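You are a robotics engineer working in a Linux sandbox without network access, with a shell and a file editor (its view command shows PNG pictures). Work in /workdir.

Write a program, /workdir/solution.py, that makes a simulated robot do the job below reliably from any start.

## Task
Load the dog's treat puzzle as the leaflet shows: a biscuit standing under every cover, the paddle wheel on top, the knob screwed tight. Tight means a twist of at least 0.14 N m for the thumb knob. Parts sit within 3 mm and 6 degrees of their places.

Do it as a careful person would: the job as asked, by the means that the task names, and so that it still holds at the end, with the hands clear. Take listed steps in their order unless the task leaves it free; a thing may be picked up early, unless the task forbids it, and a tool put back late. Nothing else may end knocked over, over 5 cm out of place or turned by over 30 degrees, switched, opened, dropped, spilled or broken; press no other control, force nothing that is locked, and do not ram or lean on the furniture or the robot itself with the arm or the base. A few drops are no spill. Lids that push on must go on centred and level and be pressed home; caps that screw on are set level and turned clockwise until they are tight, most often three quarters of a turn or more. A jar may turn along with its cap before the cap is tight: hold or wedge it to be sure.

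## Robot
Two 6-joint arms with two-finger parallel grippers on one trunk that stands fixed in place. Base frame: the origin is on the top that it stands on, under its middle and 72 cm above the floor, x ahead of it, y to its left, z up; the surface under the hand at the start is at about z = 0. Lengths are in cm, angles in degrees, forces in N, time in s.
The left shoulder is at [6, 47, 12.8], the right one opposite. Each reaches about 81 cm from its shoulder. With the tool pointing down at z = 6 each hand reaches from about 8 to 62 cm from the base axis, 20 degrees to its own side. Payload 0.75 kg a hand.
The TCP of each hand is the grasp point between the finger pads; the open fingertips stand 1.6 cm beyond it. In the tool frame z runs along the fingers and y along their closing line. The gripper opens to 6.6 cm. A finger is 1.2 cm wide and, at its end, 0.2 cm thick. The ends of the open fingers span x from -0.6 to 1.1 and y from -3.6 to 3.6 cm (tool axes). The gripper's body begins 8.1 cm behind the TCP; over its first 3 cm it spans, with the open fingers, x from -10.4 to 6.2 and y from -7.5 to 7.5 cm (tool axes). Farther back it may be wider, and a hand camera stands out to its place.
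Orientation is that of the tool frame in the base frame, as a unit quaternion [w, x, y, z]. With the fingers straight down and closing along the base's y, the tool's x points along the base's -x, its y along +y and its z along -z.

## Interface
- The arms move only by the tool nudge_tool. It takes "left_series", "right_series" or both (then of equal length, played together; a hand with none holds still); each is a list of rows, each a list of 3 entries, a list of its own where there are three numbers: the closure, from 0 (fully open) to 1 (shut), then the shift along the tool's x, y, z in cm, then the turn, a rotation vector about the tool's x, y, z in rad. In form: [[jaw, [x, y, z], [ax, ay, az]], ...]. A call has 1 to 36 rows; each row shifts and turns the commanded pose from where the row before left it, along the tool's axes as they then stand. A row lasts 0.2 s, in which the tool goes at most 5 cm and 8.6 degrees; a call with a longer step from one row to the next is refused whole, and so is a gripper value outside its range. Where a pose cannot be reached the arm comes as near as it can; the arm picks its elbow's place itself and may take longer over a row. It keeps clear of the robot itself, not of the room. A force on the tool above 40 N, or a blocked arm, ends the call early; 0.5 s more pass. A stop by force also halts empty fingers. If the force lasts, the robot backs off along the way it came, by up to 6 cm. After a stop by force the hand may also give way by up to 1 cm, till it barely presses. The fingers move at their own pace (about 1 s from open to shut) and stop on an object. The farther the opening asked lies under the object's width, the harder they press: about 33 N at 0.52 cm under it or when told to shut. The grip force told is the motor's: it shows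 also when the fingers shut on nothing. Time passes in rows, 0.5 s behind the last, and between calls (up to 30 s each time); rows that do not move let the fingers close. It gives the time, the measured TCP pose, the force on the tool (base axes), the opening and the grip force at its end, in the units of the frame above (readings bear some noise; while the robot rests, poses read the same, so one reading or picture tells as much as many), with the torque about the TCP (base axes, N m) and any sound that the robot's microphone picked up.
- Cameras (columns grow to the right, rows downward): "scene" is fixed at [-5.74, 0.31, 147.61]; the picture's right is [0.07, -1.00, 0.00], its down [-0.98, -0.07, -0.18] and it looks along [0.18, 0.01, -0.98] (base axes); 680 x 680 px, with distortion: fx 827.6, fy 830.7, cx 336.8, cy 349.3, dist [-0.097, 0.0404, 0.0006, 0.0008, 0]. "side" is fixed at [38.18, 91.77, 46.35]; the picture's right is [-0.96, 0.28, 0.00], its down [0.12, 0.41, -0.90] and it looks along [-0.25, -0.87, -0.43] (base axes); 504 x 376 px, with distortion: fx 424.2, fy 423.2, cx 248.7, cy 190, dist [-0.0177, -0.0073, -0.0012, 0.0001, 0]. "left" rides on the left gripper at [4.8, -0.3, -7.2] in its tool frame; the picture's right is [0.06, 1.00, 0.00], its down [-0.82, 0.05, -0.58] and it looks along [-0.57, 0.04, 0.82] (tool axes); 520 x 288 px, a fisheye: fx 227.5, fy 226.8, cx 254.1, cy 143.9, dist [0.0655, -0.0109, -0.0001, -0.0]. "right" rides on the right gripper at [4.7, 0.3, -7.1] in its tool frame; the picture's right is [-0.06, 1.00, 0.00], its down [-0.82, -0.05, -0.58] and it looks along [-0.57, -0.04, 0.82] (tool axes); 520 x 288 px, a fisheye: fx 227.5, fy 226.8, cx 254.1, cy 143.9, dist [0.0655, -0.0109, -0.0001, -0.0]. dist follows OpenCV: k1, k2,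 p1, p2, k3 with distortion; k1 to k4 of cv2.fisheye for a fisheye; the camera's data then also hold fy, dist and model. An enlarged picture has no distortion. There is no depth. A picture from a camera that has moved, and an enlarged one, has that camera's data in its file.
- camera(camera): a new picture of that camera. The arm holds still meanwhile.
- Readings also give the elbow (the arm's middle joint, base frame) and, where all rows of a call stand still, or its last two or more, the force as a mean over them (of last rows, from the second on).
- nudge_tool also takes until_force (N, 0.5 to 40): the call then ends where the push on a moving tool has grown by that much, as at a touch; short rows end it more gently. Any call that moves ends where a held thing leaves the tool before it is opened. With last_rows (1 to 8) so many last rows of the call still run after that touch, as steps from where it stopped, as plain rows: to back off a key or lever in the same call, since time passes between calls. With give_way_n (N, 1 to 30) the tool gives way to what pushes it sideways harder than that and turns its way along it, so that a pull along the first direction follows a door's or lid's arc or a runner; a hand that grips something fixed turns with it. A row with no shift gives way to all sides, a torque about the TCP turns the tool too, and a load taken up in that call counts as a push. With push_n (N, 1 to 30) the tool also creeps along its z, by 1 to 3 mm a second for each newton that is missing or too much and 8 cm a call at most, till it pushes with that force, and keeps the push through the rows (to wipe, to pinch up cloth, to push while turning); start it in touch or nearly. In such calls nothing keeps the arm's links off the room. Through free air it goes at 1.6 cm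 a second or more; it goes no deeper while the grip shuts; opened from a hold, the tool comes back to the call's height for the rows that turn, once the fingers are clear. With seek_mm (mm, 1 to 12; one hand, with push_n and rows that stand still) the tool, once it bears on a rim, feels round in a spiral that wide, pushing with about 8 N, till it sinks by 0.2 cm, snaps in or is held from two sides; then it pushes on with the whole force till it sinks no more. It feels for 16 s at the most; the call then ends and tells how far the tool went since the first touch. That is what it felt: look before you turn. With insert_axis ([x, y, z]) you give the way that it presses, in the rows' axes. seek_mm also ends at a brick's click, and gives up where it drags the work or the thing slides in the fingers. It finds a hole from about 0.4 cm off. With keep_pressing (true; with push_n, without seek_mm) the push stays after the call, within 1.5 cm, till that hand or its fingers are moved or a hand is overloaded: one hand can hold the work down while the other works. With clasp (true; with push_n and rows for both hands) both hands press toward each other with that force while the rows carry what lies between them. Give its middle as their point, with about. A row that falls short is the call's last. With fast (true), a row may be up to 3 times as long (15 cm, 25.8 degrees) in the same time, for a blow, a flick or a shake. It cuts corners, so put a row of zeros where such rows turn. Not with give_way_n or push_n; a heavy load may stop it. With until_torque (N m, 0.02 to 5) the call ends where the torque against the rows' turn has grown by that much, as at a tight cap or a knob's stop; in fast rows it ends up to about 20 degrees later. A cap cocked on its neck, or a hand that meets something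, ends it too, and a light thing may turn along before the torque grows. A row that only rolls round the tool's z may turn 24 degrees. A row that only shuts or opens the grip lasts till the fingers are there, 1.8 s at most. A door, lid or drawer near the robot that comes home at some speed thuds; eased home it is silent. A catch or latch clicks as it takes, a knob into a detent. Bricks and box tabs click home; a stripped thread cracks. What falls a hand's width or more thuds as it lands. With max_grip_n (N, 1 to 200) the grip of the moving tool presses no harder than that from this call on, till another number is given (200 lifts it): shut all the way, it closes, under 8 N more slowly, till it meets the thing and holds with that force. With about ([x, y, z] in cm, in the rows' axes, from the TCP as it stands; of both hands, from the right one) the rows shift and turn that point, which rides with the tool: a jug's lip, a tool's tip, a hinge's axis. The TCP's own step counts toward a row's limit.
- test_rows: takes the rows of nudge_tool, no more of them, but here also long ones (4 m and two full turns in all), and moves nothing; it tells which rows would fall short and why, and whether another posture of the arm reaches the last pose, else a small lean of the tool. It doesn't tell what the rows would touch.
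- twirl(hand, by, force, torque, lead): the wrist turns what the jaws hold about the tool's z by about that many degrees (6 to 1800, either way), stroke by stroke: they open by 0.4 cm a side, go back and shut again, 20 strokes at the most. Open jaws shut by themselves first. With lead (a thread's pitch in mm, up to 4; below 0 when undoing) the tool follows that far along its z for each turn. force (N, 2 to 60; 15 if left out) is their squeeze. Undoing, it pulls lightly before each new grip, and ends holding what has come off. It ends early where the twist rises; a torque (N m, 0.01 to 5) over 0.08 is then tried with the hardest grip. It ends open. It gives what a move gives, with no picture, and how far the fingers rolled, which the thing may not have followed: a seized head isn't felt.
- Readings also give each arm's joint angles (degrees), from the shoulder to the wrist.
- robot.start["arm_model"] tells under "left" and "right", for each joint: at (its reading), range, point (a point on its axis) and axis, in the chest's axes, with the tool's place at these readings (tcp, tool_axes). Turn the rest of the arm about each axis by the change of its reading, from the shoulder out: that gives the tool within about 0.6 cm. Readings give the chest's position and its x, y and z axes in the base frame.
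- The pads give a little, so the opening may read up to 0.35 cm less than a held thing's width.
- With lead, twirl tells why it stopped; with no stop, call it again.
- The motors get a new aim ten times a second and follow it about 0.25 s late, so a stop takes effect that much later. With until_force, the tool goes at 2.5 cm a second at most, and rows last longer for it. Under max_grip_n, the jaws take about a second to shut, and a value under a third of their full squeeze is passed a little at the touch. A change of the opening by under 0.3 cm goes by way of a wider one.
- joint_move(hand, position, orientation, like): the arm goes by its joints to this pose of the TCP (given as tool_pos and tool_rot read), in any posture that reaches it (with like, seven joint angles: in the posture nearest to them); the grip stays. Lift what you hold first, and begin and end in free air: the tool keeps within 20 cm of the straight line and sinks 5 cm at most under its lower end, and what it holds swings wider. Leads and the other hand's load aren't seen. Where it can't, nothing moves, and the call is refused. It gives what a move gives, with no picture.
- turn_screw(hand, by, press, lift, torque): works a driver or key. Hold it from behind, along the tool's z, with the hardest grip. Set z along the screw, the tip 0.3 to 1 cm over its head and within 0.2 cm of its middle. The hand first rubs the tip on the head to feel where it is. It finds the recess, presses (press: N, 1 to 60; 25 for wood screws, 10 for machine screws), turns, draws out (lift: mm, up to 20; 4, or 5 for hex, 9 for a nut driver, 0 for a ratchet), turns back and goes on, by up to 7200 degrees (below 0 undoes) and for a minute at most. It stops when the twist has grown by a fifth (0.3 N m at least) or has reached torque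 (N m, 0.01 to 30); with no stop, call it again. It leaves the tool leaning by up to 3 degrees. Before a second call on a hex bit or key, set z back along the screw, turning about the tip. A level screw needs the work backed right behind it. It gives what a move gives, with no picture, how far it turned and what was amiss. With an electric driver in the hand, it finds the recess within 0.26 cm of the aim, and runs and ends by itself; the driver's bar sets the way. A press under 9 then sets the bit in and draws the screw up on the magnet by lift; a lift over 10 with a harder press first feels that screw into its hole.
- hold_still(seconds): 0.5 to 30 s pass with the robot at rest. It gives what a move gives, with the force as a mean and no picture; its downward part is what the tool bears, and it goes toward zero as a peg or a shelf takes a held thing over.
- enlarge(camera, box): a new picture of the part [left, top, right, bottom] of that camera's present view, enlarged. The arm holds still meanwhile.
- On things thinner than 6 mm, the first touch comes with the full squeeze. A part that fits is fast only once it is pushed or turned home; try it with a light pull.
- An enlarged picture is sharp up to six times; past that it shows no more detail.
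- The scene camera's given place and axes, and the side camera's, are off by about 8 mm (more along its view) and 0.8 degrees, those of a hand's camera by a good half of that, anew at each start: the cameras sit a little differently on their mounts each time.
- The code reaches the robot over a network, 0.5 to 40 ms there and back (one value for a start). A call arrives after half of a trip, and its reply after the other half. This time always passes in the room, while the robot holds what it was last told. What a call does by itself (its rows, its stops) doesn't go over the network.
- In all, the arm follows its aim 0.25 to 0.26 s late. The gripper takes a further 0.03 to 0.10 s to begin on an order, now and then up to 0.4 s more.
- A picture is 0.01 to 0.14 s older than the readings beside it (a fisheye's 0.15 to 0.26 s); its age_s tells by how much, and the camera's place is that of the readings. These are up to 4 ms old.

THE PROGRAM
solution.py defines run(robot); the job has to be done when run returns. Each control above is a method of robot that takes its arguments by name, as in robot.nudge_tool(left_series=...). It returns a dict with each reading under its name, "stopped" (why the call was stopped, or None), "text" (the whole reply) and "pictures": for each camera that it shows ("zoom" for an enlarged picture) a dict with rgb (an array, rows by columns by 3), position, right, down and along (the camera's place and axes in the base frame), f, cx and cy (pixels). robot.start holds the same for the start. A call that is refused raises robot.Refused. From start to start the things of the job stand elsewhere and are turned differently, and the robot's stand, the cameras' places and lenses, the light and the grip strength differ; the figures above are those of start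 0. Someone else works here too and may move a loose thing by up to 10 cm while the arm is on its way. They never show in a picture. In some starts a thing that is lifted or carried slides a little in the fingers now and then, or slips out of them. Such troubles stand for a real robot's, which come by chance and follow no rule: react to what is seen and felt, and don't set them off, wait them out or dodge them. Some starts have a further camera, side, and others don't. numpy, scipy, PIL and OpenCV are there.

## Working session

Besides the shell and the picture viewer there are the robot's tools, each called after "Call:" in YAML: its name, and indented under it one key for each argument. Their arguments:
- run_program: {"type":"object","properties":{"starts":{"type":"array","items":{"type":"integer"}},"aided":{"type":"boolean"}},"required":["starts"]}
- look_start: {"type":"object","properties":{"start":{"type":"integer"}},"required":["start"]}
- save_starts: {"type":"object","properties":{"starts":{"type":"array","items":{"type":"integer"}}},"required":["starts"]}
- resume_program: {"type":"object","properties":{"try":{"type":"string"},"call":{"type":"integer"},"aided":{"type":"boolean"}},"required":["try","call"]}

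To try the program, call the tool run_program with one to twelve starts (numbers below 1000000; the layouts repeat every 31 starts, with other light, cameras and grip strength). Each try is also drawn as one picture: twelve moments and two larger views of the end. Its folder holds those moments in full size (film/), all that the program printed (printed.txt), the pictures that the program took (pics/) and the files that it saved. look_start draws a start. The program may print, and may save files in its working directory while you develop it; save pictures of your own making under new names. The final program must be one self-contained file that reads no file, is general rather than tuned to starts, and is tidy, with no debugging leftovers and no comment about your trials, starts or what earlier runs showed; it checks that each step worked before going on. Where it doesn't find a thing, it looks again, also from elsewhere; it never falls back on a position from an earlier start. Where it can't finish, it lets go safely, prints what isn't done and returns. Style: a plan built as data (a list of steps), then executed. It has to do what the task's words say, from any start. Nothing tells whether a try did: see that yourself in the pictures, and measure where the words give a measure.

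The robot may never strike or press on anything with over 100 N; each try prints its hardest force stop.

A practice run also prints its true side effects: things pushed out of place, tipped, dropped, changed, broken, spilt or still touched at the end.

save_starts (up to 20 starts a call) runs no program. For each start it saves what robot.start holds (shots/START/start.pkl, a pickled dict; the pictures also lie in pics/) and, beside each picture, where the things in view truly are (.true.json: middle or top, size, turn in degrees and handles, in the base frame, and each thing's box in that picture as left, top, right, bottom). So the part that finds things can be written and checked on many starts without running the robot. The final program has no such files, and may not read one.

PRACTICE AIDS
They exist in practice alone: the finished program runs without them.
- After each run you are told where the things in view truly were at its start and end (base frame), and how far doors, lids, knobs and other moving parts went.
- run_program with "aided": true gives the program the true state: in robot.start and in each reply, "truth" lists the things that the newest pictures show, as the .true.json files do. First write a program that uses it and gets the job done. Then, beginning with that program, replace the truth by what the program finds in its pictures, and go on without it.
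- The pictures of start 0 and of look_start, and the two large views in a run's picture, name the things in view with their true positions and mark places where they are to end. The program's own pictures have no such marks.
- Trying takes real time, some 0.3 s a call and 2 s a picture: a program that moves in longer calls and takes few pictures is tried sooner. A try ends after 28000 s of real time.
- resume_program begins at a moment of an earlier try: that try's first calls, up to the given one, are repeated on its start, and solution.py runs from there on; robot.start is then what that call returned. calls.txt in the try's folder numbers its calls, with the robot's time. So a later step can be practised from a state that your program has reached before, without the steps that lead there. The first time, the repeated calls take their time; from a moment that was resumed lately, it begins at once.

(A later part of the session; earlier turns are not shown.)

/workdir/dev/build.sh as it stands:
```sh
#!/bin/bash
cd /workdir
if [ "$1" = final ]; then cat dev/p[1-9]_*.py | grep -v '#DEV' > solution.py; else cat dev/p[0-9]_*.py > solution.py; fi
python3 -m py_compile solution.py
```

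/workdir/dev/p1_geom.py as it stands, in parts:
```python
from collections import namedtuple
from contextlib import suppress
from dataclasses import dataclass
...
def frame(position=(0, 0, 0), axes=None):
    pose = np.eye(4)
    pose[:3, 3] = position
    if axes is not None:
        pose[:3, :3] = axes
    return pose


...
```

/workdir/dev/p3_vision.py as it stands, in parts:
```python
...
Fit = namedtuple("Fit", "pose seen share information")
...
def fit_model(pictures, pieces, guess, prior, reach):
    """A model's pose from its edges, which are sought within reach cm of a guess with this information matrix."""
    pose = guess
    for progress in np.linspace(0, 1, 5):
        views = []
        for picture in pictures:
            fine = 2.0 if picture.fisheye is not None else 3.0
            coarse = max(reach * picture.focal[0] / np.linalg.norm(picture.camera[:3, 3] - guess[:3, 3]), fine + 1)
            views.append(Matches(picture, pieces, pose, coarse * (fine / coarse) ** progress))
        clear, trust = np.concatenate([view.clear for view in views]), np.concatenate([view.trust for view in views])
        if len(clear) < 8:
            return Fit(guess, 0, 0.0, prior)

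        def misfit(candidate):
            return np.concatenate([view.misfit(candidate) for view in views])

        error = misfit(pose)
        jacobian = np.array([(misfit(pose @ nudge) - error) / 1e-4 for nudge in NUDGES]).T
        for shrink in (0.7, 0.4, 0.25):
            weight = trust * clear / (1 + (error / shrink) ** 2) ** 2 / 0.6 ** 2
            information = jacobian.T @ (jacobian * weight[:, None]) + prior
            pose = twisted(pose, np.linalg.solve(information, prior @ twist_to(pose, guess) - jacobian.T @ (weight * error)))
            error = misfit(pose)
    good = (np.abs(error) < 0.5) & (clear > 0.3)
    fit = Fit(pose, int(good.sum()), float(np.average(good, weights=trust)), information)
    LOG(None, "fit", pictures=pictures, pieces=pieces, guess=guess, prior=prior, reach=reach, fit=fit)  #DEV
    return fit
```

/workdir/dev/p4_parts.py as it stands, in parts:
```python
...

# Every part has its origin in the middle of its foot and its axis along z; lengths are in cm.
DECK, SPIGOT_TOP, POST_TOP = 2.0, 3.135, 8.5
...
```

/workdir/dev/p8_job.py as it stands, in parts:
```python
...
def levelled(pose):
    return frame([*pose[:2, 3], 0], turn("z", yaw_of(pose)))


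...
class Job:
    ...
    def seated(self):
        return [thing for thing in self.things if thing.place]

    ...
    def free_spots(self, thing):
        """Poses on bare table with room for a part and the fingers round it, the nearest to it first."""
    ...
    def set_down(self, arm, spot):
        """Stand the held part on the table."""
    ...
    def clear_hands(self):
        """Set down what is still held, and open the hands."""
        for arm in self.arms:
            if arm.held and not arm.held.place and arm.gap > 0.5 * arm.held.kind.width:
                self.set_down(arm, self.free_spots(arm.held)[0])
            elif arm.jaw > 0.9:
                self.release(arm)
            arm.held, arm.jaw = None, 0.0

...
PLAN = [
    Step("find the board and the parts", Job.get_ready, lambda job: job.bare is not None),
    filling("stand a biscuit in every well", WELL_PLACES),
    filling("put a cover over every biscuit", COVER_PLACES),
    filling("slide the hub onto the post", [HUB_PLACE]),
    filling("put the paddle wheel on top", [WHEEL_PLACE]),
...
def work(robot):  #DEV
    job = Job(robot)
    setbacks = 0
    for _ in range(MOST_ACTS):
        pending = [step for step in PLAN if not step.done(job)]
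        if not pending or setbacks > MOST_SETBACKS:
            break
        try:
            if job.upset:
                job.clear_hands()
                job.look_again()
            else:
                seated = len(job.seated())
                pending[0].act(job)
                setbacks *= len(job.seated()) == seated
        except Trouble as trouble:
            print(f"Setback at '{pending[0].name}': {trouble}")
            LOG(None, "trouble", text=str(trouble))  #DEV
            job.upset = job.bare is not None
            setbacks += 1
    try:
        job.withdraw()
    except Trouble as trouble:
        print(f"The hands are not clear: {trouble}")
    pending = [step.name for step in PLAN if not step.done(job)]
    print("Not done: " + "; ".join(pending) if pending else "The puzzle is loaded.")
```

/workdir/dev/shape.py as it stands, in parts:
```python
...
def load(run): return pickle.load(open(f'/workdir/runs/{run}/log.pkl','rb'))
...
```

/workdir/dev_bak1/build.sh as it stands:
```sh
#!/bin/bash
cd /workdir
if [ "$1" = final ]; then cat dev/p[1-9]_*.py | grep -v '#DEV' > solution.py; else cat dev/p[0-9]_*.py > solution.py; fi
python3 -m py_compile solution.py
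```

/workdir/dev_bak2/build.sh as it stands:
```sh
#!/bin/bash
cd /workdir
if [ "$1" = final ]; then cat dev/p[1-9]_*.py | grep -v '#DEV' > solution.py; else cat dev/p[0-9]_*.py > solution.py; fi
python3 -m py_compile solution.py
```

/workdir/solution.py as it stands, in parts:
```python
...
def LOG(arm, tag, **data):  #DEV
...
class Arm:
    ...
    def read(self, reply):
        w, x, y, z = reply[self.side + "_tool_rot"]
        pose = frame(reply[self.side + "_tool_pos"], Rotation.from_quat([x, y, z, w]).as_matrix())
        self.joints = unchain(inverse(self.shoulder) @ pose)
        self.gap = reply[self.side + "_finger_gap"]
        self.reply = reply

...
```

```bash
cd /workdir/dev; export OMP_NUM_THREADS=1 OPENBLAS_NUM_THREADS=1; cat > v.py <<'E'
from shape import *
L=load('023_start70')
for i,e in enumerate(L):
    if e['tag']=='look' and e.get('truth') and i>len(L)-420:
        for t in e['truth']:
            if 'knob' in str(t.get('name','')): print(i,{k:v for k,v in t.items() if k not in('box',)})
print(len(L))
E
python v.py | tail -12 | cut -c1-250; python tl.py 023_start70 | tail -32 | cut -c1-160; cat ../runs/023_start70/printed.txt
```

```text
914 {'name': 'thumb knob', 'centre': [30.0, 1.1, 9.0], 'size': [3.7, 3.7, 1.9], 'yaw': 115.0, 'tilt': 0, 'foot_top_z': [8.0, 9.9]}
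915 {'name': 'thumb knob', 'centre': [30.0, 1.1, 9.0], 'size': [3.7, 3.7, 1.9], 'yaw': 115.0, 'tilt': 0, 'foot_top_z': [8.0, 9.9]}
982 {'name': 'thumb knob', 'centre': [30.0, 1.1, 8.8], 'size': [3.7, 3.7, 1.9], 'yaw': 172.0, 'tilt': 0, 'foot_top_z': [7.9, 9.8]}
983 {'name': 'thumb knob', 'centre': [30.0, 1.1, 8.8], 'size': [3.7, 3.7, 1.9], 'yaw': 172.0, 'tilt': 0, 'foot_top_z': [7.9, 9.8]}
1050 {'name': 'thumb knob', 'centre': [30.0, 1.1, 8.7], 'size': [3.7, 3.7, 1.9], 'yaw': -132.0, 'tilt': 0, 'foot_top_z': [7.8, 9.7]}
1051 {'name': 'thumb knob', 'centre': [30.0, 1.1, 8.7], 'size': [3.7, 3.7, 1.9], 'yaw': -132.0, 'tilt': 0, 'foot_top_z': [7.8, 9.7]}
1215
1089 note twist=-0.06 raw=0.08 q=9.17 lag=-0.08 z=10.04 g=3.6 side=left gap=3.6
1091 note twist=0.02 raw=0.16 q=21.18 lag=-0.09 z=10.03 g=3.6 side=left gap=3.6
1093 note twist=-0.0 raw=0.14 q=33.19 lag=-0.1 z=10.03 g=3.6 side=left gap=3.6
1095 note twist=-0.01 raw=0.14 q=45.52 lag=-0.42 z=10.02 g=3.6 side=left gap=3.6
1097 note twist=0.01 raw=0.16 q=57.16 lag=-0.06 z=10.02 g=3.6 side=left gap=3.6
1099 note twist=0.0 raw=0.15 q=69.63 lag=-0.54 z=10.01 g=3.6 side=left gap=3.6
1101 note twist=0.0 raw=0.15 q=81.53 lag=-0.43 z=9.99 g=3.6 side=left gap=3.6
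1103 note twist=-0.02 raw=0.12 q=93.35 lag=-0.26 z=9.99 g=3.6 side=left gap=3.6
1105 note twist=-0.02 raw=0.13 q=105.32 lag=-0.23 z=9.98 g=3.6 side=left gap=3.6
1107 note twist=0.03 raw=0.17 q=117.37 lag=-0.28 z=9.98 g=3.6 side=left gap=3.6
1109 note twist=0.03 raw=0.17 q=129.29 lag=-0.2 z=9.97 g=3.6 side=left gap=3.6
1111 note twist=-0.0 raw=0.14 q=141.39 lag=-0.3 z=9.96 g=3.6 side=left gap=3.6
1113 note twist=0.03 raw=0.17 q=153.17 lag=-0.07 z=9.95 g=3.6 side=left gap=3.6
1122 note knob=[30.57  1.16  7.72] share=0.91 yaw=178.64 board=-92.21
1135 note twist=0.0 raw=0.15 q=-145.04 lag=-0.2 z=9.68 g=3.6 side=left gap=3.6
1137 note twist=0.03 raw=0.18 q=-133.05 lag=-0.19 z=9.67 g=3.6 side=left gap=3.6
1139 note twist=0.04 raw=0.19 q=-121.14 lag=-0.09 z=9.67 g=3.6 side=left gap=3.6
1141 note twist=0.13 raw=0.28 q=-109.12 lag=-0.11 z=9.67 g=3.6 side=left gap=3.6
1143 note twist=0.21 raw=0.36 q=-106.4 lag=0.17 z=9.66 g=3.6 side=left gap=3.6
1145 note twist=0.19 raw=0.34 q=-103.24 lag=0.0 z=9.66 g=3.6 side=left gap=3.6
1147 note twist=0.23 raw=0.37 q=-100.29 lag=0.05 z=9.66 g=3.6 side=left gap=3.6
1149 note twist=0.23 raw=0.38 q=-97.41 lag=0.18 z=9.66 g=3.6 side=left gap=3.6
1151 note twist=0.25 raw=0.4 q=-94.3 lag=0.07 z=9.65 g=3.6 side=left gap=3.6
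1153 note twist=0.29 raw=0.44 q=-91.53 lag=0.3 z=9.64 g=3.6 side=left gap=3.6
1160 note knob=[30.59  1.19  7.7 ] share=0.88 yaw=124.68 board=-92.26
1202 note name=round cover share=0.92 seen=200 error=[ 0.06  0.04 -0.01  0.44  0.43 -0.37]
1204 note name=round cover share=0.95 seen=194 error=[-0.03 -0.08  0.01 -0.5  -0.12 -0.12]
1206 note name=square cover share=0.88 seen=251 error=[ 0.01  0.04  0.04 -0.18 -0.09  0.54]
1208 note name=square cover share=0.93 seen=197 error=[-0.03 -0.01  0.02  0.02 -0.08  0.19]
1210 note name=hexagonal cover share=0.98 seen=266 error=[ 0.06 -0.    0.03  0.15  0.42 -0.8 ]
1212 note name=hexagonal cover share=0.98 seen=232 error=[-0.   -0.01  0.07  0.26  0.09 -0.14]
1214 note name=thumb knob share=0.89 seen=201 error=[  0.01  -0.01  -0.57  -0.05   0.23 -22.1 ]
The puzzle is loaded.
```

```bash
cd /workdir; dev/build.sh final; wc -l solution.py; python -m pyflakes solution.py 2>&1 | head; python - <<'E'
import re,ast,collections
src=open('solution.py').read()
L=src.split('\n')
print(collections.Counter(min(len(l)//10*10,160) for l in L if len(l)>=110))
tree=ast.parse(src)
names=collections.Counter()
for n in ast.walk(tree):
    if isinstance(n,ast.Name) and isinstance(n.ctx,ast.Load): names[n.id]+=1
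    if isinstance(n,ast.Attribute) and isinstance(n.ctx,ast.Load): names[n.attr]+=1
defs=set()
for n in ast.walk(tree):
    if isinstance(n,(ast.FunctionDef,ast.ClassDef)): defs.add(n.name)
    if isinstance(n,ast.Name) and isinstance(n.ctx,ast.Store): defs.add(n.id)
    if isinstance(n,ast.Attribute) and isinstance(n.ctx,ast.Store): defs.add(n.attr)
    if isinstance(n,ast.arg): defs.add(n.arg)
    if isinstance(n,ast.alias): defs.add(n.asname or n.name)
print([d for d in defs if not names[d]])
# unused locals per function
for f in ast.walk(tree):
    if isinstance(f,ast.FunctionDef):
        st={n.id for n in ast.walk(f) if isinstance(n,ast.Name) and isinstance(n.ctx,ast.Store)}|{a.arg for a in f.args.args}
        ld={n.id for n in ast.walk(f) if isinstance(n,ast.Name) and isinstance(n.ctx,ast.Load)}
        if st-ld-{'_','self'}: print(f.name,st-ld)
E
grep -n "LOG\|RECORD\|pickle\|truth\|DEV" solution.py; python -c "import numpy,scipy,cv2,sys;print(numpy.__version__,scipy.__version__,cv2.__version__,sys.version)"; which black ruff yapf autopep8
```

```text
1505 solution.py
python3.13: No module named pyflakes
Counter({110: 49, 120: 37, 130: 15, 140: 3})
['run', '_', '__init__']
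2.3.5 1.16.1 4.12.0 3.13.15 (main, Aug  5 2026, 12:25:43) [GCC 15.3.0]which: no black in (/usr/local/sbin:/usr/local/bin:/usr/sbin:/usr/bin:/sbin:/bin)
which: no ruff in (/usr/local/sbin:/usr/local/bin:/usr/sbin:/usr/bin:/sbin:/bin)
which: no yapf in (/usr/local/sbin:/usr/local/bin:/usr/sbin:/usr/bin:/sbin:/bin)
which: no autopep8 in (/usr/local/sbin:/usr/local/bin:/usr/sbin:/usr/bin:/sbin:/bin)
```

```bash
cd /workdir/dev; cat > v.py <<'E'
import re
def rep(f,a,b):
    s=open(f).read(); assert s.count(a)==1,(f,a,s.count(a)); open(f,'w').write(s.replace(a,b))
rep('p1_geom.py','from collections import namedtuple\n','''"""Loads the dog's treat puzzle: biscuits, covers, hub, paddle wheel and thumb knob.

The hands' cameras find the board and the parts by fitting models to their edges. The steps are listed in PLAN at
the end of the file. Lengths are in cm, angles in degrees, and poses are 4 x 4 matrices in the robot's base frame.
"""
from collections import namedtuple
''')
rep('p8_job.py','''                self.set_down(arm, self.free_spots(arm.held)[0])
''','''                self.set_down(arm, next(iter(self.free_spots(arm.held)), levelled(arm.held.pose)))
''')
rep('p8_job.py','''    job = Job(robot)
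    setbacks = 0
''','''    job = Job(robot)
    mishaps = (Trouble, robot.Refused, ValueError)
    setbacks = 0
''')
rep('p8_job.py','''        except Trouble as trouble:
            print(f"Setback''','''        except mishaps as trouble:
            print(f"Setback''')
rep('p8_job.py','''    except Trouble as trouble:
        print(f"The hands''','''    except mishaps as trouble:
        print(f"The hands''')
rep('p8_job.py','''                setbacks *= len(job.seated()) == seated
''','''                if len(job.seated()) != seated:
                    setbacks = 0
''')
rep('p4_parts.py',"along z; lengths are in cm.","along z.")
import glob
for f in sorted(glob.glob('p[2-8]_*.py')):
    s=open(f).read().lstrip('\n'); open(f,'w').write('\n\n'+s.rstrip('\n')+'\n')
s=open('p1_geom.py').read(); open('p1_geom.py','w').write(s.rstrip('\n')+'\n')
E
python v.py; cd ..; dev/build.sh final; grep -n -B3 -A2 "^# -----" solution.py | cut -c1-90 | head -70; tail -42 solution.py; awk 'length>130' solution.py | wc -l
```

```text
13-from scipy.optimize import least_squares, linear_sum_assignment
14-from scipy.spatial.transform import Rotation
15-
16:# ---------------------------------------------------------------- geometry
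17-
18-UP = np.array([0.0, 0.0, 1.0])
--
100-                      ring(sides, half_width, top - (drop or bevel)), ring(sides, half
101-
102-
103:# ---------------------------------------------------------------- kinematics
104-
105-UPPER_ARM, FOREARM, HAND, CROOK = 30.594, 30.0, 20.0, 11.31
--
150-    return np.stack([waist, shoulder, elbow, *wrist], -1)
151-
152-
153:# ---------------------------------------------------------------- pictures
154-
155-# Colours as log(red / green) and log(blue / green), relative to the table's wood; glo
--
267-    return loop[index] + ahead * (at - ends[index] + lengths[index])[:, None], ahead
268-
269-
270:# ---------------------------------------------------------------- fitting models to e
271-
272-# A convex body or, with a facing direction, a flat mark. A colour that begins
--
377-    return fit
378-
379-
380:# ---------------------------------------------------------------- the puzzle's parts
381-
382-# Every part has its origin in the middle of its foot and its axis along z.
--
457-    return [(np.array(corners) + [0, gap / 2, 0]) * [1, side, 1] for side in (1, -1)]
458-
459-
460:# ---------------------------------------------------------------- one arm with its gr
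461-
462-FULL_GAP = 6.6
--
658-        return max(fits, key=lambda fit: fit.share)
659-
660-
661:# ---------------------------------------------------------------- finding things
662-
663-CELL = 0.4
--
857-    return things
858-
859-
860:# ---------------------------------------------------------------- choosing grips and 
861-
862-PAD = np.array([0.4, 0.0, 1.0])
--
995-    return [*np.clip([low[0], first, *across, last, low[1]], JOINT_RANGE[0], JOINT_RAN
996-
997-
998:# ---------------------------------------------------------------- the job
999-
1000-# Postures of the right arm (the left one mirrors them): out of the way, and a round 

PLAN = [
    Step("find the board and the parts", Job.get_ready, lambda job: job.bare is not None),
    filling("stand a biscuit in every well", WELL_PLACES),
    filling("put a cover over every biscuit", COVER_PLACES),
    filling("slide the hub onto the post", [HUB_PLACE]),
    filling("put the paddle wheel on top", [WHEEL_PLACE]),
    filling("set the knob on the post", [KNOB_PLACE]),
    Step("screw the knob tight", Job.tighten, lambda job: job.tight),
    Step("check the whole puzzle", Job.check_all, lambda job: job.checked),
]
MOST_ACTS, MOST_SETBACKS = 70, 7


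def run(robot):
    """Work on the first step of the plan that is not done, so that whatever comes undone is done anew."""
    job = Job(robot)
    mishaps = (Trouble, robot.Refused, ValueError)
    setbacks = 0
    for _ in range(MOST_ACTS):
        pending = [step for step in PLAN if not step.done(job)]
        if not pending or setbacks > MOST_SETBACKS:
            break
        try:
            if job.upset:
                job.clear_hands()
                job.look_again()
            else:
                seated = len(job.seated())
                pending[0].act(job)
                if len(job.seated()) != seated:
                    setbacks = 0
        except mishaps as trouble:
            print(f"Setback at '{pending[0].name}': {trouble}")
            job.upset = job.bare is not None
            setbacks += 1
    try:
        job.withdraw()
    except mishaps as trouble:
        print(f"The hands are not clear: {trouble}")
    pending = [step.name for step in PLAN if not step.done(job)]
    print("Not done: " + "; ".join(pending) if pending else "The puzzle is loaded.")
15
```

```bash
cd /workdir/dev; cat > v.py <<'E'
def rep(f,a,b):
    s=open(f).read(); assert s.count(a)==1,(f,a,s.count(a)); open(f,'w').write(s.replace(a,b))
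rep('p3_vision.py','''    fit = Fit(pose, int(good.sum()), float(np.average(good, weights=trust)), information)
    LOG(None, "fit", pictures=pictures, pieces=pieces, guess=guess, prior=prior, reach=reach, fit=fit)  #DEV
    return fit
''','''    LOG(None, "fit", pictures=pictures, pieces=pieces, guess=guess, prior=prior, reach=reach, fit=Fit(pose, int(good.sum()), float(np.average(good, weights=trust)), information))  #DEV
    return Fit(pose, int(good.sum()), float(np.average(good, weights=trust)), information)
''')
E
python v.py; cd ..; dev/build.sh final; python -c "import solution; print(len(solution.PLAN))"; cp solution.py dev/final_v1.txt; md5sum solution.py
```

```text
8
ad697f0581ae88ee9e78708a7e2f6fcd  solution.py
```

Call:
run_program:
  starts: [20,21,22,23,24,25,26,27,28,29,30]
  aided: false

```text
start 20: the program ran to its end; ended at 975 s after 770 calls; force stops 0; side effects: none; picture: runs/024_start20/film.png
truly, at the start (base frame, cm): treat puzzle board middle [32.0, -2.7, 4.2], turned -90.0 degrees; dog biscuit middle [16.9, 30.3, 1.3], turned 144.0 degrees; round cover middle [3.5, -21.7, 1.8], turned -45.0 degrees; dog biscuit middle [49.5, -1.3, 1.3], turned -25.0 degrees; square cover middle [28.9, -29.4, 1.8], turned -46.0 degrees; dog biscuit middle [9.5, 19.2, 1.3], turned -114.0 degrees; hexagonal cover middle [40.1, -41.5, 1.8], turned -141.0 degrees; dog biscuit middle [13.5, -3.0, 1.3], turned 34.0 degrees; round cover middle [12.3, -16.4, 1.8], turned -66.0 degrees; dog biscuit middle [4.3, 16.5, 1.3], turned -117.0 degrees; square cover middle [42.4, -26.3, 1.8], turned 161.0 degrees; dog biscuit middle [27.2, 26.3, 2.0], turned 3.0 degrees; hexagonal cover middle [29.0, -22.1, 1.8], turned -124.0 degrees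; spinner hub middle [31.9, -46.3, 2.0], turned -42.0 degrees; paddle wheel middle [42.9, 22.7, 0.8], turned 91.0 degrees; thumb knob middle [49.1, -12.7, 1.0], turned -81.0 degrees
truly, at the end (base frame, cm): treat puzzle board middle [32.0, -2.7, 4.2], turned -90.0 degrees; dog biscuit middle [32.1, 5.8, 3.3], turned 142.0 degrees; round cover middle [32.0, 5.7, 3.8], turned 120.0 degrees; dog biscuit middle [32.1, -11.1, 3.3], turned -160.0 degrees; square cover middle [39.3, -7.0, 3.8], turned 0.0 degrees; dog biscuit middle [24.8, 1.5, 3.3], turned -98.0 degrees; hexagonal cover middle [39.3, 1.6, 3.8], turned -90.0 degrees; dog biscuit middle [39.2, -6.9, 3.3], turned 4.0 degrees; round cover middle [32.0, -11.1, 3.8], turned -81.0 degrees; dog biscuit middle [24.8, -6.8, 3.3], turned -92.0 degrees; square cover middle [24.7, 1.6, 3.8], turned -1.0 degrees; dog biscuit middle [39.5, 1.5, 3.3], turned -12.0 degrees; hexagonal cover middle [24.8, -6.9, 3.8], turned -90.0 degrees; spinner hub middle [32.0, -2.7, 4.0], turned -59.0 degrees; paddle wheel middle [31.1, -0.9, 6.7], turned 28.0 degrees; thumb knob middle [32.0, -2.7, 8.5], turned 5.0 degrees
The puzzle is loaded.

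start 21: the program ran to its end; ended at 899 s after 742 calls; force stops 0; side effects: none; picture: runs/024_start21/film.png
truly, at the start (base frame, cm): treat puzzle board middle [27.2, 2.1, 4.2], turned -96.0 degrees; dog biscuit middle [21.0, 30.7, 2.0], turned 101.0 degrees; round cover middle [22.9, -25.2, 1.8], turned -87.0 degrees; dog biscuit middle [29.9, 43.2, 1.3], turned 95.0 degrees; square cover middle [32.2, -42.1, 1.8], turned 123.0 degrees; dog biscuit middle [17.7, 39.0, 1.3], turned -47.0 degrees; hexagonal cover middle [28.2, -18.5, 1.8], turned 171.0 degrees; dog biscuit middle [1.7, 18.8, 1.3], turned -27.0 degrees; round cover middle [5.5, -19.9, 1.8], turned 32.0 degrees; dog biscuit middle [6.6, 11.3, 1.3], turned 87.0 degrees; square cover middle [36.6, -19.2, 1.8], turned 164.0 degrees; dog biscuit middle [7.7, -5.6, 1.3], turned 108.0 degrees; hexagonal cover middle [14.1, -20.1, 1.8], turned -134.0 degrees; spinner hub middle [39.2, -26.8, 2.0], turned -56.0 degrees; paddle wheel middle [37.9, 30.7, 0.8], turned 90.0 degrees; thumb knob middle [37.8, -33.2, 1.0], turned -78.0 degrees
truly, at the end (base frame, cm): treat puzzle board middle [27.3, 2.1, 4.2], turned -96.0 degrees; round cover middle [28.1, 10.6, 3.8], turned 86.0 degrees; dog biscuit middle [20.6, 6.9, 3.3], turned 43.0 degrees; square cover middle [20.5, 7.0, 3.8], turned 174.0 degrees; hexagonal cover middle [35.0, 5.6, 3.8], turned -35.0 degrees; dog biscuit middle [19.7, -1.4, 3.3], turned -4.0 degrees; round cover middle [26.4, -6.2, 3.8], turned 11.0 degrees; dog biscuit middle [26.5, -6.3, 3.3], turned 111.0 degrees; square cover middle [34.1, -2.8, 3.8], turned 174.0 degrees; hexagonal cover middle [19.6, -1.2, 3.8], turned -156.0 degrees; spinner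 hub middle [27.2, 2.2, 4.0], turned -123.0 degrees; paddle wheel middle [26.1, 0.4, 6.7], turned 144.0 degrees; thumb knob middle [27.3, 2.1, 8.5], turned 120.0 degrees; biscuit plate middle [21.6, 27.6, 0.4], turned -92.0 degrees; leaflet middle [57.1, 24.8, 13.3], turned 90.0 degrees; leaflet middle [56.9, -20.2, 13.3], turned -90.0 degrees
The puzzle is loaded.

start 22: the program ran to its end; ended at 1227 s after 963 calls; force stops 0; side effects: none; picture: runs/024_start22/film.png
truly, at the start (base frame, cm): treat puzzle board middle [27.8, 3.8, 4.2], turned -92.0 degrees; dog biscuit middle [17.3, 37.9, 1.3], turned -26.0 degrees; round cover middle [34.1, -19.9, 1.8], turned -135.0 degrees; dog biscuit middle [4.0, 8.4, 1.3], turned -5.0 degrees; square cover middle [36.0, -41.3, 1.8], turned -46.0 degrees; dog biscuit middle [10.7, -1.0, 1.3], turned 120.0 degrees; hexagonal cover middle [22.0, -32.0, 1.8], turned -154.0 degrees; dog biscuit middle [44.5, 11.8, 1.3], turned 68.0 degrees; round cover middle [32.5, -27.1, 1.8], turned 91.0 degrees; dog biscuit middle [21.6, 41.2, 1.3], turned -123.0 degrees; square cover middle [8.5, -32.4, 1.8], turned -18.0 degrees; dog biscuit middle [10.6, 10.5, 1.3], turned -135.0 degrees; hexagonal cover middle [21.9, -17.9, 1.8], turned -144.0 degrees; spinner hub middle [40.4, -26.7, 2.0], turned -84.0 degrees; paddle wheel middle [35.9, 27.9, 0.8], turned 91.0 degrees; thumb knob middle [23.2, -24.9, 1.0], turned 170.0 degrees
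truly, at the end (base frame, cm): treat puzzle board middle [27.8, 3.7, 4.2], turned -92.0 degrees; dog biscuit middle [35.3, 7.8, 3.3], turned -43.0 degrees; round cover middle [27.5, -4.6, 3.8], turned -122.0 degrees; dog biscuit middle [35.1, -0.8, 3.3], turned 8.0 degrees; square cover middle [35.0, -0.6, 3.8], turned -92.0 degrees; dog biscuit middle [27.6, -4.6, 3.3], turned 133.0 degrees; hexagonal cover middle [35.2, 7.7, 3.8], turned 88.0 degrees; dog biscuit middle [20.7, 8.2, 3.3], turned -174.0 degrees; round cover middle [28.1, 12.2, 3.8], turned -75.0 degrees; square cover middle [20.7, 8.3, 3.8], turned 88.0 degrees; dog biscuit middle [20.5, -0.4, 3.3], turned -137.0 degrees; hexagonal cover middle [20.4, -0.1, 3.8], turned -152.0 degrees; spinner hub middle [27.8, 3.7, 4.0], turned 125.0 degrees; paddle wheel middle [26.8, 2.0, 6.7], turned 148.0 degrees; thumb knob middle [27.8, 3.7, 8.5], turned -3.0 degrees; biscuit plate middle [20.5, 27.3, 0.4], turned -90.0 degrees
Setback at 'put a cover over every biscuit': the hexagonal cover is no longer where it was
The puzzle is loaded.

start 23: the program ran to its end; ended at 997 s after 767 calls; force stops 0; side effects: none; picture: runs/024_start23/film.png
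truly, at the start (base frame, cm): treat puzzle board middle [36.8, -1.5, 4.2], turned 95.0 degrees; dog biscuit middle [9.7, 14.6, 1.3], turned 37.0 degrees; round cover middle [47.5, -31.8, 1.8], turned -132.0 degrees; dog biscuit middle [5.0, 10.8, 1.3], turned -42.0 degrees; square cover middle [9.4, -30.5, 1.8], turned 7.0 degrees; dog biscuit middle [13.3, 4.3, 1.3], turned 63.0 degrees; hexagonal cover middle [6.1, -15.9, 1.8], turned -92.0 degrees; dog biscuit middle [15.0, 20.9, 1.3], turned 2.0 degrees; round cover middle [16.6, -31.0, 1.8], turned 77.0 degrees; dog biscuit middle [12.4, -4.5, 1.3], turned 63.0 degrees; square cover middle [31.3, -34.5, 1.8], turned 105.0 degrees; dog biscuit middle [27.2, 41.4, 1.3], turned -12.0 degrees; hexagonal cover middle [39.4, -19.9, 1.8], turned -119.0 degrees; spinner hub middle [25.0, -23.2, 2.0], turned 159.0 degrees; paddle wheel middle [42.2, 26.2, 0.8], turned 93.0 degrees; thumb knob middle [47.0, -20.5, 1.0], turned -171.0 degrees
truly, at the end (base frame, cm): treat puzzle board middle [36.8, -1.6, 4.2], turned 95.0 degrees; dog biscuit middle [43.6, 3.3, 3.3], turned -46.0 degrees; round cover middle [37.5, -9.9, 3.8], turned 129.0 degrees; dog biscuit middle [44.4, -5.2, 3.3], turned 158.0 degrees; square cover middle [44.4, -5.1, 3.8], turned 95.0 degrees; dog biscuit middle [29.9, -6.4, 3.3], turned 38.0 degrees; hexagonal cover middle [43.7, 3.2, 3.8], turned 35.0 degrees; dog biscuit middle [36.1, 6.7, 3.3], turned 22.0 degrees; round cover middle [36.1, 6.8, 3.8], turned -143.0 degrees; dog biscuit middle [37.6, -10.0, 3.3], turned 24.0 degrees; square cover middle [29.1, 1.9, 3.8], turned -175.0 degrees; dog biscuit middle [29.3, 1.9, 3.3], turned -65.0 degrees; hexagonal cover middle [29.9, -6.4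, 3.8], turned -145.0 degrees; spinner hub middle [36.8, -1.6, 4.0], turned -74.0 degrees; paddle wheel middle [35.9, -3.5, 6.7], turned 155.0 degrees; thumb knob middle [36.8, -1.6, 8.5], turned -169.0 degrees
The puzzle is loaded.

start 24: the program ran to its end; ended at 966 s after 758 calls; force stops 0; side effects: none; picture: runs/024_start24/film.png
truly, at the start (base frame, cm): treat puzzle board middle [32.0, -2.7, 4.2], turned -90.0 degrees; dog biscuit middle [22.0, 23.8, 2.0], turned 1.0 degrees; round cover middle [48.5, -11.6, 1.8], turned 92.0 degrees; dog biscuit middle [29.3, 12.7, 1.3], turned 32.0 degrees; square cover middle [35.3, -31.0, 1.8], turned 133.0 degrees; dog biscuit middle [25.9, 40.9, 1.3], turned 120.0 degrees; hexagonal cover middle [44.8, -22.6, 1.8], turned -119.0 degrees; dog biscuit middle [16.2, 35.2, 1.3], turned 24.0 degrees; round cover middle [7.9, -10.6, 1.8], turned 8.0 degrees; dog biscuit middle [8.7, 5.4, 1.3], turned -53.0 degrees; square cover middle [44.7, -36.2, 1.8], turned -75.0 degrees; dog biscuit middle [23.6, 30.1, 2.0], turned 86.0 degrees; hexagonal cover middle [30.6, -40.6, 1.8], turned -156.0 degrees; spinner hub middle [29.3, -23.4, 2.0], turned 163.0 degrees; paddle wheel middle [40.7, 26.7, 0.8], turned 93.0 degrees; thumb knob middle [16.0, -23.2, 1.0], turned -174.0 degrees
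truly, at the end (base frame, cm): treat puzzle board middle [32.0, -2.7, 4.2], turned -90.0 degrees; dog biscuit middle [32.1, 5.6, 3.3], turned 1.0 degrees; dog biscuit middle [24.8, -7.1, 3.3], turned 17.0 degrees; square cover middle [24.7, 1.5, 3.8], turned 180.0 degrees; dog biscuit middle [24.8, 1.5, 3.3], turned 75.0 degrees; hexagonal cover middle [39.2, 1.4, 3.8], turned -90.0 degrees; dog biscuit middle [39.2, -6.8, 3.3], turned -156.0 degrees; round cover middle [32.0, -11.1, 3.8], turned -21.0 degrees; dog biscuit middle [31.8, -11.1, 3.3], turned -68.0 degrees; square cover middle [39.2, -7.0, 3.8], turned 0.0 degrees; dog biscuit middle [39.4, 1.3, 3.3], turned 72.0 degrees; hexagonal cover middle [24.7, -6.9, 3.8], turned -90.0 degrees; spinner hub middle [31.9, -2.7, 4.0], turned 118.0 degrees; paddle wheel middle [31.0, -0.9, 6.7], turned 30.0 degrees; thumb knob middle [32.0, -2.7, 8.5], turned -115.0 degrees; biscuit plate middle [24.7, 22.6, 0.4], turned -88.0 degrees
The puzzle is loaded.

start 25: the program ran to its end; ended at 962 s after 752 calls; force stops 0; side effects: none; picture: runs/024_start25/film.png
truly, at the start (base frame, cm): treat puzzle board middle [32.0, 2.3, 4.2], turned -90.0 degrees; dog biscuit middle [20.3, 33.7, 2.0], turned -9.0 degrees; round cover middle [23.4, -39.1, 1.8], turned 12.0 degrees; dog biscuit middle [17.0, 19.7, 0.9], turned -70.0 degrees; square cover middle [21.5, -21.7, 1.8], turned -150.0 degrees; dog biscuit middle [13.8, 11.4, 1.3], turned 39.0 degrees; hexagonal cover middle [19.2, -30.0, 1.8], turned -7.0 degrees; dog biscuit middle [11.3, 20.6, 1.3], turned -44.0 degrees; round cover middle [13.8, -10.8, 1.8], turned 177.0 degrees; dog biscuit middle [48.7, 9.4, 1.3], turned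 14.0 degrees; square cover middle [41.7, -33.6, 1.8], turned -155.0 degrees; dog biscuit middle [29.8, 31.9, 2.0], turned -179.0 degrees; hexagonal cover middle [12.3, -3.4, 1.8], turned -51.0 degrees; spinner hub middle [44.3, -23.0, 2.0], turned -9.0 degrees; paddle wheel middle [41.8, 29.4, 0.8], turned 89.0 degrees; thumb knob middle [41.7, -14.0, 1.0], turned 106.0 degrees
truly, at the end (base frame, cm): treat puzzle board middle [32.0, 2.3, 4.2], turned -90.0 degrees; dog biscuit middle [24.8, -1.7, 3.3], turned -24.0 degrees; round cover middle [32.0, -6.1, 3.8], turned 71.0 degrees; dog biscuit middle [24.8, 6.7, 3.3], turned 15.0 degrees; square cover middle [24.7, 6.5, 3.8], turned 180.0 degrees; dog biscuit middle [39.4, -1.8, 3.3], turned 8.0 degrees; hexagonal cover middle [24.8, -1.9, 3.8], turned -30.0 degrees; dog biscuit middle [32.1, 10.7, 3.3], turned -15.0 degrees; round cover middle [32.1, 10.7, 3.8], turned -153.0 degrees; dog biscuit middle [31.9, -6.2, 3.3], turned -106.0 degrees; square cover middle [39.3, -1.9, 3.8], turned 0.0 degrees; dog biscuit middle [39.3, 6.6, 3.3], turned 165.0 degrees; hexagonal cover middle [39.3, 6.5, 3.8], turned -31.0 degrees; spinner hub middle [31.9, 2.3, 4.0], turned 20.0 degrees; paddle wheel middle [31.0, 0.5, 6.7], turned 150.0 degrees; thumb knob middle [32.0, 2.3, 8.5], turned 128.0 degrees
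The puzzle is loaded.

start 26: the program ran to its end; ended at 1041 s after 840 calls; force stops 0; side effects: none; picture: runs/024_start26/film.png
truly, at the start (base frame, cm): treat puzzle board middle [22.5, 2.7, 4.2], turned -84.0 degrees; dog biscuit middle [27.7, 44.6, 1.3], turned 171.0 degrees; round cover middle [30.2, -29.1, 1.8], turned -131.0 degrees; dog biscuit middle [27.1, 33.5, 2.0], turned -66.0 degrees; square cover middle [33.4, -42.8, 1.8], turned -42.0 degrees; dog biscuit middle [45.1, 2.7, 1.3], turned 171.0 degrees; hexagonal cover middle [41.2, -25.3, 1.8], turned -51.0 degrees; dog biscuit middle [11.1, 33.8, 1.3], turned -114.0 degrees; round cover middle [16.1, -28.4, 1.8], turned -22.0 degrees; dog biscuit middle [14.6, 24.6, 1.3], turned -46.0 degrees; square cover middle [42.9, -11.6, 1.8], turned -163.0 degrees; dog biscuit middle [40.8, 5.4, 1.3], turned -106.0 degrees; hexagonal cover middle [20.3, -38.0, 1.8], turned -162.0 degrees; spinner hub middle [21.2, -17.4, 2.0], turned 110.0 degrees; paddle wheel middle [42.7, 28.8, 0.8], turned 89.0 degrees; thumb knob middle [28.6, -21.7, 1.0], turned -34.0 degrees
truly, at the end (base frame, cm): treat puzzle board middle [22.5, 2.7, 4.2], turned -84.0 degrees; dog biscuit middle [30.2, -0.9, 3.3], turned 102.0 degrees; round cover middle [23.4, -5.6, 3.8], turned -110.0 degrees; dog biscuit middle [15.7, -2.3, 3.3], turned -121.0 degrees; square cover middle [14.8, 6.2, 3.8], turned 6.0 degrees; dog biscuit middle [23.4, -5.6, 3.3], turned 173.0 degrees; hexagonal cover middle [15.6, -2.2, 3.8], turned -144.0 degrees; dog biscuit middle [14.9, 6.1, 3.3], turned -123.0 degrees; round cover middle [21.6, 11.1, 3.8], turned -167.0 degrees; dog biscuit middle [29.3,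 7.6, 3.3], turned -25.0 degrees; square cover middle [30.2, -0.7, 3.8], turned 6.0 degrees; dog biscuit middle [21.6, 11.0, 3.3], turned 20.0 degrees; hexagonal cover middle [29.3, 7.6, 3.8], turned 155.0 degrees; spinner hub middle [22.4, 2.7, 4.0], turned -155.0 degrees; paddle wheel middle [21.6, 0.7, 6.7], turned 156.0 degrees; thumb knob middle [22.5, 2.7, 8.5], turned -38.0 degrees
Setback at 'stand a biscuit in every well': the biscuit is no longer where it was
Setback at 'stand a biscuit in every well': the biscuit is no longer where it was
The puzzle is loaded.

start 27: the program ran to its end; ended at 970 s after 769 calls; force stops 0; side effects: none; picture: runs/024_start27/film.png
truly, at the start (base frame, cm): treat puzzle board middle [32.0, -2.7, 4.2], turned -90.0 degrees; dog biscuit middle [16.3, 8.8, 1.3], turned -111.0 degrees; round cover middle [13.3, -29.8, 1.8], turned -119.0 degrees; dog biscuit middle [15.5, -2.6, 1.3], turned -87.0 degrees; square cover middle [29.5, -50.1, 1.8], turned -17.0 degrees; dog biscuit middle [48.4, 9.2, 1.3], turned -11.0 degrees; hexagonal cover middle [20.3, -44.5, 1.8], turned 5.0 degrees; dog biscuit middle [13.6, 20.1, 1.3], turned 176.0 degrees; round cover middle [40.4, -41.1, 1.8], turned -44.0 degrees; dog biscuit middle [22.6, 36.6, 1.3], turned 176.0 degrees; square cover middle [39.6, -29.3, 1.8], turned 128.0 degrees; dog biscuit middle [31.2, 37.5, 1.3], turned -122.0 degrees; hexagonal cover middle [45.0, -21.8, 1.8], turned -137.0 degrees; spinner hub middle [3.8, -23.0, 2.0], turned 165.0 degrees; paddle wheel middle [41.9, 23.3, 0.8], turned 90.0 degrees; thumb knob middle [18.5, -20.7, 1.0], turned 75.0 degrees
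truly, at the end (base frame, cm): treat puzzle board middle [32.0, -2.7, 4.2], turned -90.0 degrees; dog biscuit middle [39.4, -6.7, 3.3], turned -141.0 degrees; round cover middle [31.9, 5.7, 3.8], turned 120.0 degrees; dog biscuit middle [32.0, -11.0, 3.3], turned -120.0 degrees; square cover middle [24.8, 1.6, 3.8], turned -90.0 degrees; dog biscuit middle [31.9, 5.8, 3.3], turned 168.0 degrees; hexagonal cover middle [24.8, -6.8, 3.8], turned 90.0 degrees; dog biscuit middle [24.7, -7.0, 3.3], turned 176.0 degrees; round cover middle [32.0, -11.0, 3.8], turned -59.0 degrees; dog biscuit middle [24.7, 1.6, 3.3], turned 131.0 degrees; square cover middle [39.3, -6.8, 3.8], turned -90.0 degrees; dog biscuit middle [39.2, 1.5, 3.3], turned -167.0 degrees; hexagonal cover middle [39.2, 1.6, 3.8], turned -150.0 degrees; spinner hub middle [32.0, -2.7, 4.0], turned 60.0 degrees; paddle wheel middle [30.9, -0.8, 6.7], turned 30.0 degrees; thumb knob middle [32.0, -2.7, 8.5], turned -114.0 degrees
The puzzle is loaded.

start 28: the program ran to its end; ended at 1026 s after 815 calls; force stops 0; side effects: none; picture: runs/024_start28/film.png
truly, at the start (base frame, cm): treat puzzle board middle [32.5, -1.6, 4.2], turned -85.0 degrees; dog biscuit middle [23.4, 21.6, 2.0], turned 99.0 degrees; round cover middle [34.2, -32.7, 1.8], turned 169.0 degrees; dog biscuit middle [40.0, 38.1, 1.3], turned 98.0 degrees; square cover middle [23.8, -45.0, 1.8], turned -147.0 degrees; dog biscuit middle [14.1, 15.2, 1.3], turned -171.0 degrees; hexagonal cover middle [45.8, -36.8, 1.8], turned -64.0 degrees; dog biscuit middle [8.6, 18.8, 1.3], turned -26.0 degrees; round cover middle [4.6, -22.3, 1.8], turned 55.0 degrees; dog biscuit middle [21.3, 14.6, 2.0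], turned -7.0 degrees; square cover middle [34.2, -50.4, 1.8], turned 96.0 degrees; dog biscuit middle [16.8, 26.2, 1.3], turned -106.0 degrees; hexagonal cover middle [25.9, -29.3, 1.8], turned -138.0 degrees; spinner hub middle [34.7, -26.7, 2.0], turned 120.0 degrees; paddle wheel middle [42.6, 22.5, 0.8], turned 91.0 degrees; thumb knob middle [43.4, -20.4, 1.0], turned 121.0 degrees
truly, at the end (base frame, cm): treat puzzle board middle [32.4, -1.8, 4.2], turned -85.0 degrees; dog biscuit middle [31.7, 6.5, 3.3], turned 104.0 degrees; round cover middle [33.2, -10.1, 3.8], turned -159.0 degrees; dog biscuit middle [25.5, -6.7, 3.3], turned 61.0 degrees; square cover middle [24.9, 1.9, 3.8], turned -175.0 degrees; dog biscuit middle [33.2, -10.2, 3.3], turned 134.0 degrees; hexagonal cover middle [39.3, 3.0, 3.8], turned -26.0 degrees; dog biscuit middle [40.0, -5.3, 3.3], turned -142.0 degrees; round cover middle [31.7, 6.6, 3.8], turned -161.0 degrees; dog biscuit middle [24.9, 1.8, 3.3], turned -22.0 degrees; square cover middle [40.0, -5.4, 3.8], turned -175.0 degrees; dog biscuit middle [39.4, 2.9, 3.3], turned -101.0 degrees; hexagonal cover middle [25.5, -6.5, 3.8], turned -145.0 degrees; spinner hub middle [32.4, -1.7, 4.0], turned -131.0 degrees; paddle wheel middle [31.3, 0.0, 6.7], turned 35.0 degrees; thumb knob middle [32.4, -1.8, 8.5], turned 10.0 degrees
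Setback at 'put a cover over every biscuit': the round cover is no longer where it was
The puzzle is loaded.

start 29: the program ran to its end; ended at 911 s after 736 calls; force stops 0; side effects: none; picture: runs/024_start29/film.png
truly, at the start (base frame, cm): treat puzzle board middle [33.6, -2.1, 4.2], turned -93.0 degrees; dog biscuit middle [10.5, 1.0, 1.3], turned -175.0 degrees; round cover middle [23.7, -37.1, 1.8], turned -32.0 degrees; dog biscuit middle [24.6, 14.2, 2.0], turned 143.0 degrees; square cover middle [14.1, 9.7, 1.8], turned -132.0 degrees; dog biscuit middle [20.4, 15.5, 2.0], turned -33.0 degrees; hexagonal cover middle [33.6, -34.3, 1.8], turned -154.0 degrees; dog biscuit middle [16.1, 24.9, 1.3], turned 139.0 degrees; round cover middle [36.0, -22.4, 1.8], turned -125.0 degrees; dog biscuit middle [3.4, 23.1, 1.3], turned 123.0 degrees; square cover middle [19.2, -20.4, 1.8], turned 80.0 degrees; dog biscuit middle [21.3, 27.5, 2.0], turned -168.0 degrees; hexagonal cover middle [15.3, -11.5, 1.8], turned -64.0 degrees; spinner hub middle [43.1, -22.7, 2.0], turned 23.0 degrees; paddle wheel middle [42.1, 22.2, 0.8], turned 94.0 degrees; thumb knob middle [44.0, -36.2, 1.0], turned -115.0 degrees
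truly, at the end (base frame, cm): treat puzzle board middle [33.6, -2.2, 4.2], turned -93.0 degrees; dog biscuit middle [40.6, -6.8, 3.3], turned -166.0 degrees; round cover middle [34.0, 6.3, 3.8], turned -153.0 degrees; dog biscuit middle [33.2, -10.6, 3.3], turned -71.0 degrees; square cover middle [26.5, 2.5, 3.8], turned -93.0 degrees; dog biscuit middle [26.3, -5.9, 3.3], turned -52.0 degrees; hexagonal cover middle [26.1, -5.9, 3.8], turned -93.0 degrees; dog biscuit middle [26.5, 2.4, 3.3], turned 135.0 degrees; round cover middle [33.1, -10.5, 3.8], turned -113.0 degrees; dog biscuit middle [34.0, 6.3, 3.3], turned 163.0 degrees; square cover middle [40.6, -6.8, 3.8], turned 87.0 degrees; dog biscuit middle [41.2, 1.6, 3.3], turned -156.0 degrees; hexagonal cover middle [41.1, 1.6, 3.8], turned -33.0 degrees; spinner hub middle [33.6, -2.2, 4.0], turned -145.0 degrees; paddle wheel middle [32.4, -3.9, 6.7], turned 145.0 degrees; thumb knob middle [33.6, -2.2, 8.5], turned 3.0 degrees
The puzzle is loaded.

start 30: the program ran to its end; ended at 918 s after 751 calls; force stops 0; side effects: none; picture: runs/024_start30/film.png
truly, at the start (base frame, cm): treat puzzle board middle [31.4, -5.8, 4.2], turned -90.0 degrees; dog biscuit middle [23.0, 28.8, 0.9], turned -180.0 degrees; round cover middle [21.7, -26.1, 1.8], turned 98.0 degrees; dog biscuit middle [9.1, 0.8, 1.3], turned -152.0 degrees; square cover middle [29.5, -40.3, 1.8], turned 63.0 degrees; dog biscuit middle [7.6, 11.3, 1.3], turned 56.0 degrees; hexagonal cover middle [10.3, -30.8, 1.8], turned 89.0 degrees; dog biscuit middle [16.0, 18.6, 1.3], turned -51.0 degrees; round cover middle [21.1, -45.9, 1.8], turned -35.0 degrees; dog biscuit middle [12.7, 10.1, 1.3], turned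 -71.0 degrees; square cover middle [22.4, -38.8, 1.8], turned 170.0 degrees; dog biscuit middle [48.1, -0.5, 1.3], turned -116.0 degrees; hexagonal cover middle [32.9, -50.0, 1.8], turned 90.0 degrees; spinner hub middle [35.8, -31.3, 2.0], turned -67.0 degrees; paddle wheel middle [41.9, 18.3, 0.8], turned 90.0 degrees; thumb knob middle [40.7, -39.6, 1.0], turned -75.0 degrees
truly, at the end (base frame, cm): treat puzzle board middle [31.4, -5.9, 4.2], turned -90.0 degrees; dog biscuit middle [31.3, 2.6, 3.3], turned 46.0 degrees; round cover middle [31.4, -14.3, 3.8], turned 84.0 degrees; dog biscuit middle [38.5, -1.5, 3.3], turned 135.0 degrees; square cover middle [38.6, -10.1, 3.8], turned -180.0 degrees; dog biscuit middle [24.0, -10.1, 3.3], turned -5.0 degrees; hexagonal cover middle [38.6, -1.7, 3.8], turned -30.0 degrees; dog biscuit middle [24.0, -1.8, 3.3], turned -51.0 degrees; round cover middle [31.3, 2.5, 3.8], turned -65.0 degrees; dog biscuit middle [38.6, -10.0, 3.3], turned -117.0 degrees; square cover middle [24.0, -1.8, 3.8], turned -90.0 degrees; dog biscuit middle [31.3, -14.2, 3.3], turned 126.0 degrees; hexagonal cover middle [24.1, -10.1, 3.8], turned 90.0 degrees; spinner hub middle [31.3, -5.9, 4.0], turned -38.0 degrees; paddle wheel middle [30.3, -4.1, 6.7], turned 31.0 degrees; thumb knob middle [31.4, -5.9, 8.5], turned 65.0 degrees
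The puzzle is loaded.
```

```bash
cd /workdir; md5sum solution.py dev/final_v1.txt; ls runs/024_start21 runs/024_start21/film; ls runs/024_start21/pics | wc -l; ls runs/024_start21/pics | head -8; head -5 runs/024_start21/calls.txt | cut -c1-200
```

```text
ad697f0581ae88ee9e78708a7e2f6fcd  solution.py
ad697f0581ae88ee9e78708a7e2f6fcd  dev/final_v1.txt
runs/024_start21:
calls.txt
film
film.png
pics
printed.txt
solution.py

runs/024_start21/film:
00_0s.png
01_35s.png
02_88s.png
03_111s.png
04_157s.png
05_223s.png
06_308s.png
07_422s.png
08_580s.png
09_678s.png
10_794s.png
11_899s.png
292
000_left.json
000_left.png
000_right.json
000_right.png
000_scene.json
000_scene.png
000_side.json
000_side.png
1 2.2 s nudge_tool
2 3.2 s hold_still
3 3.2 s enlarge
4 5.7 s nudge_tool
5 6.7 s hold_still
```

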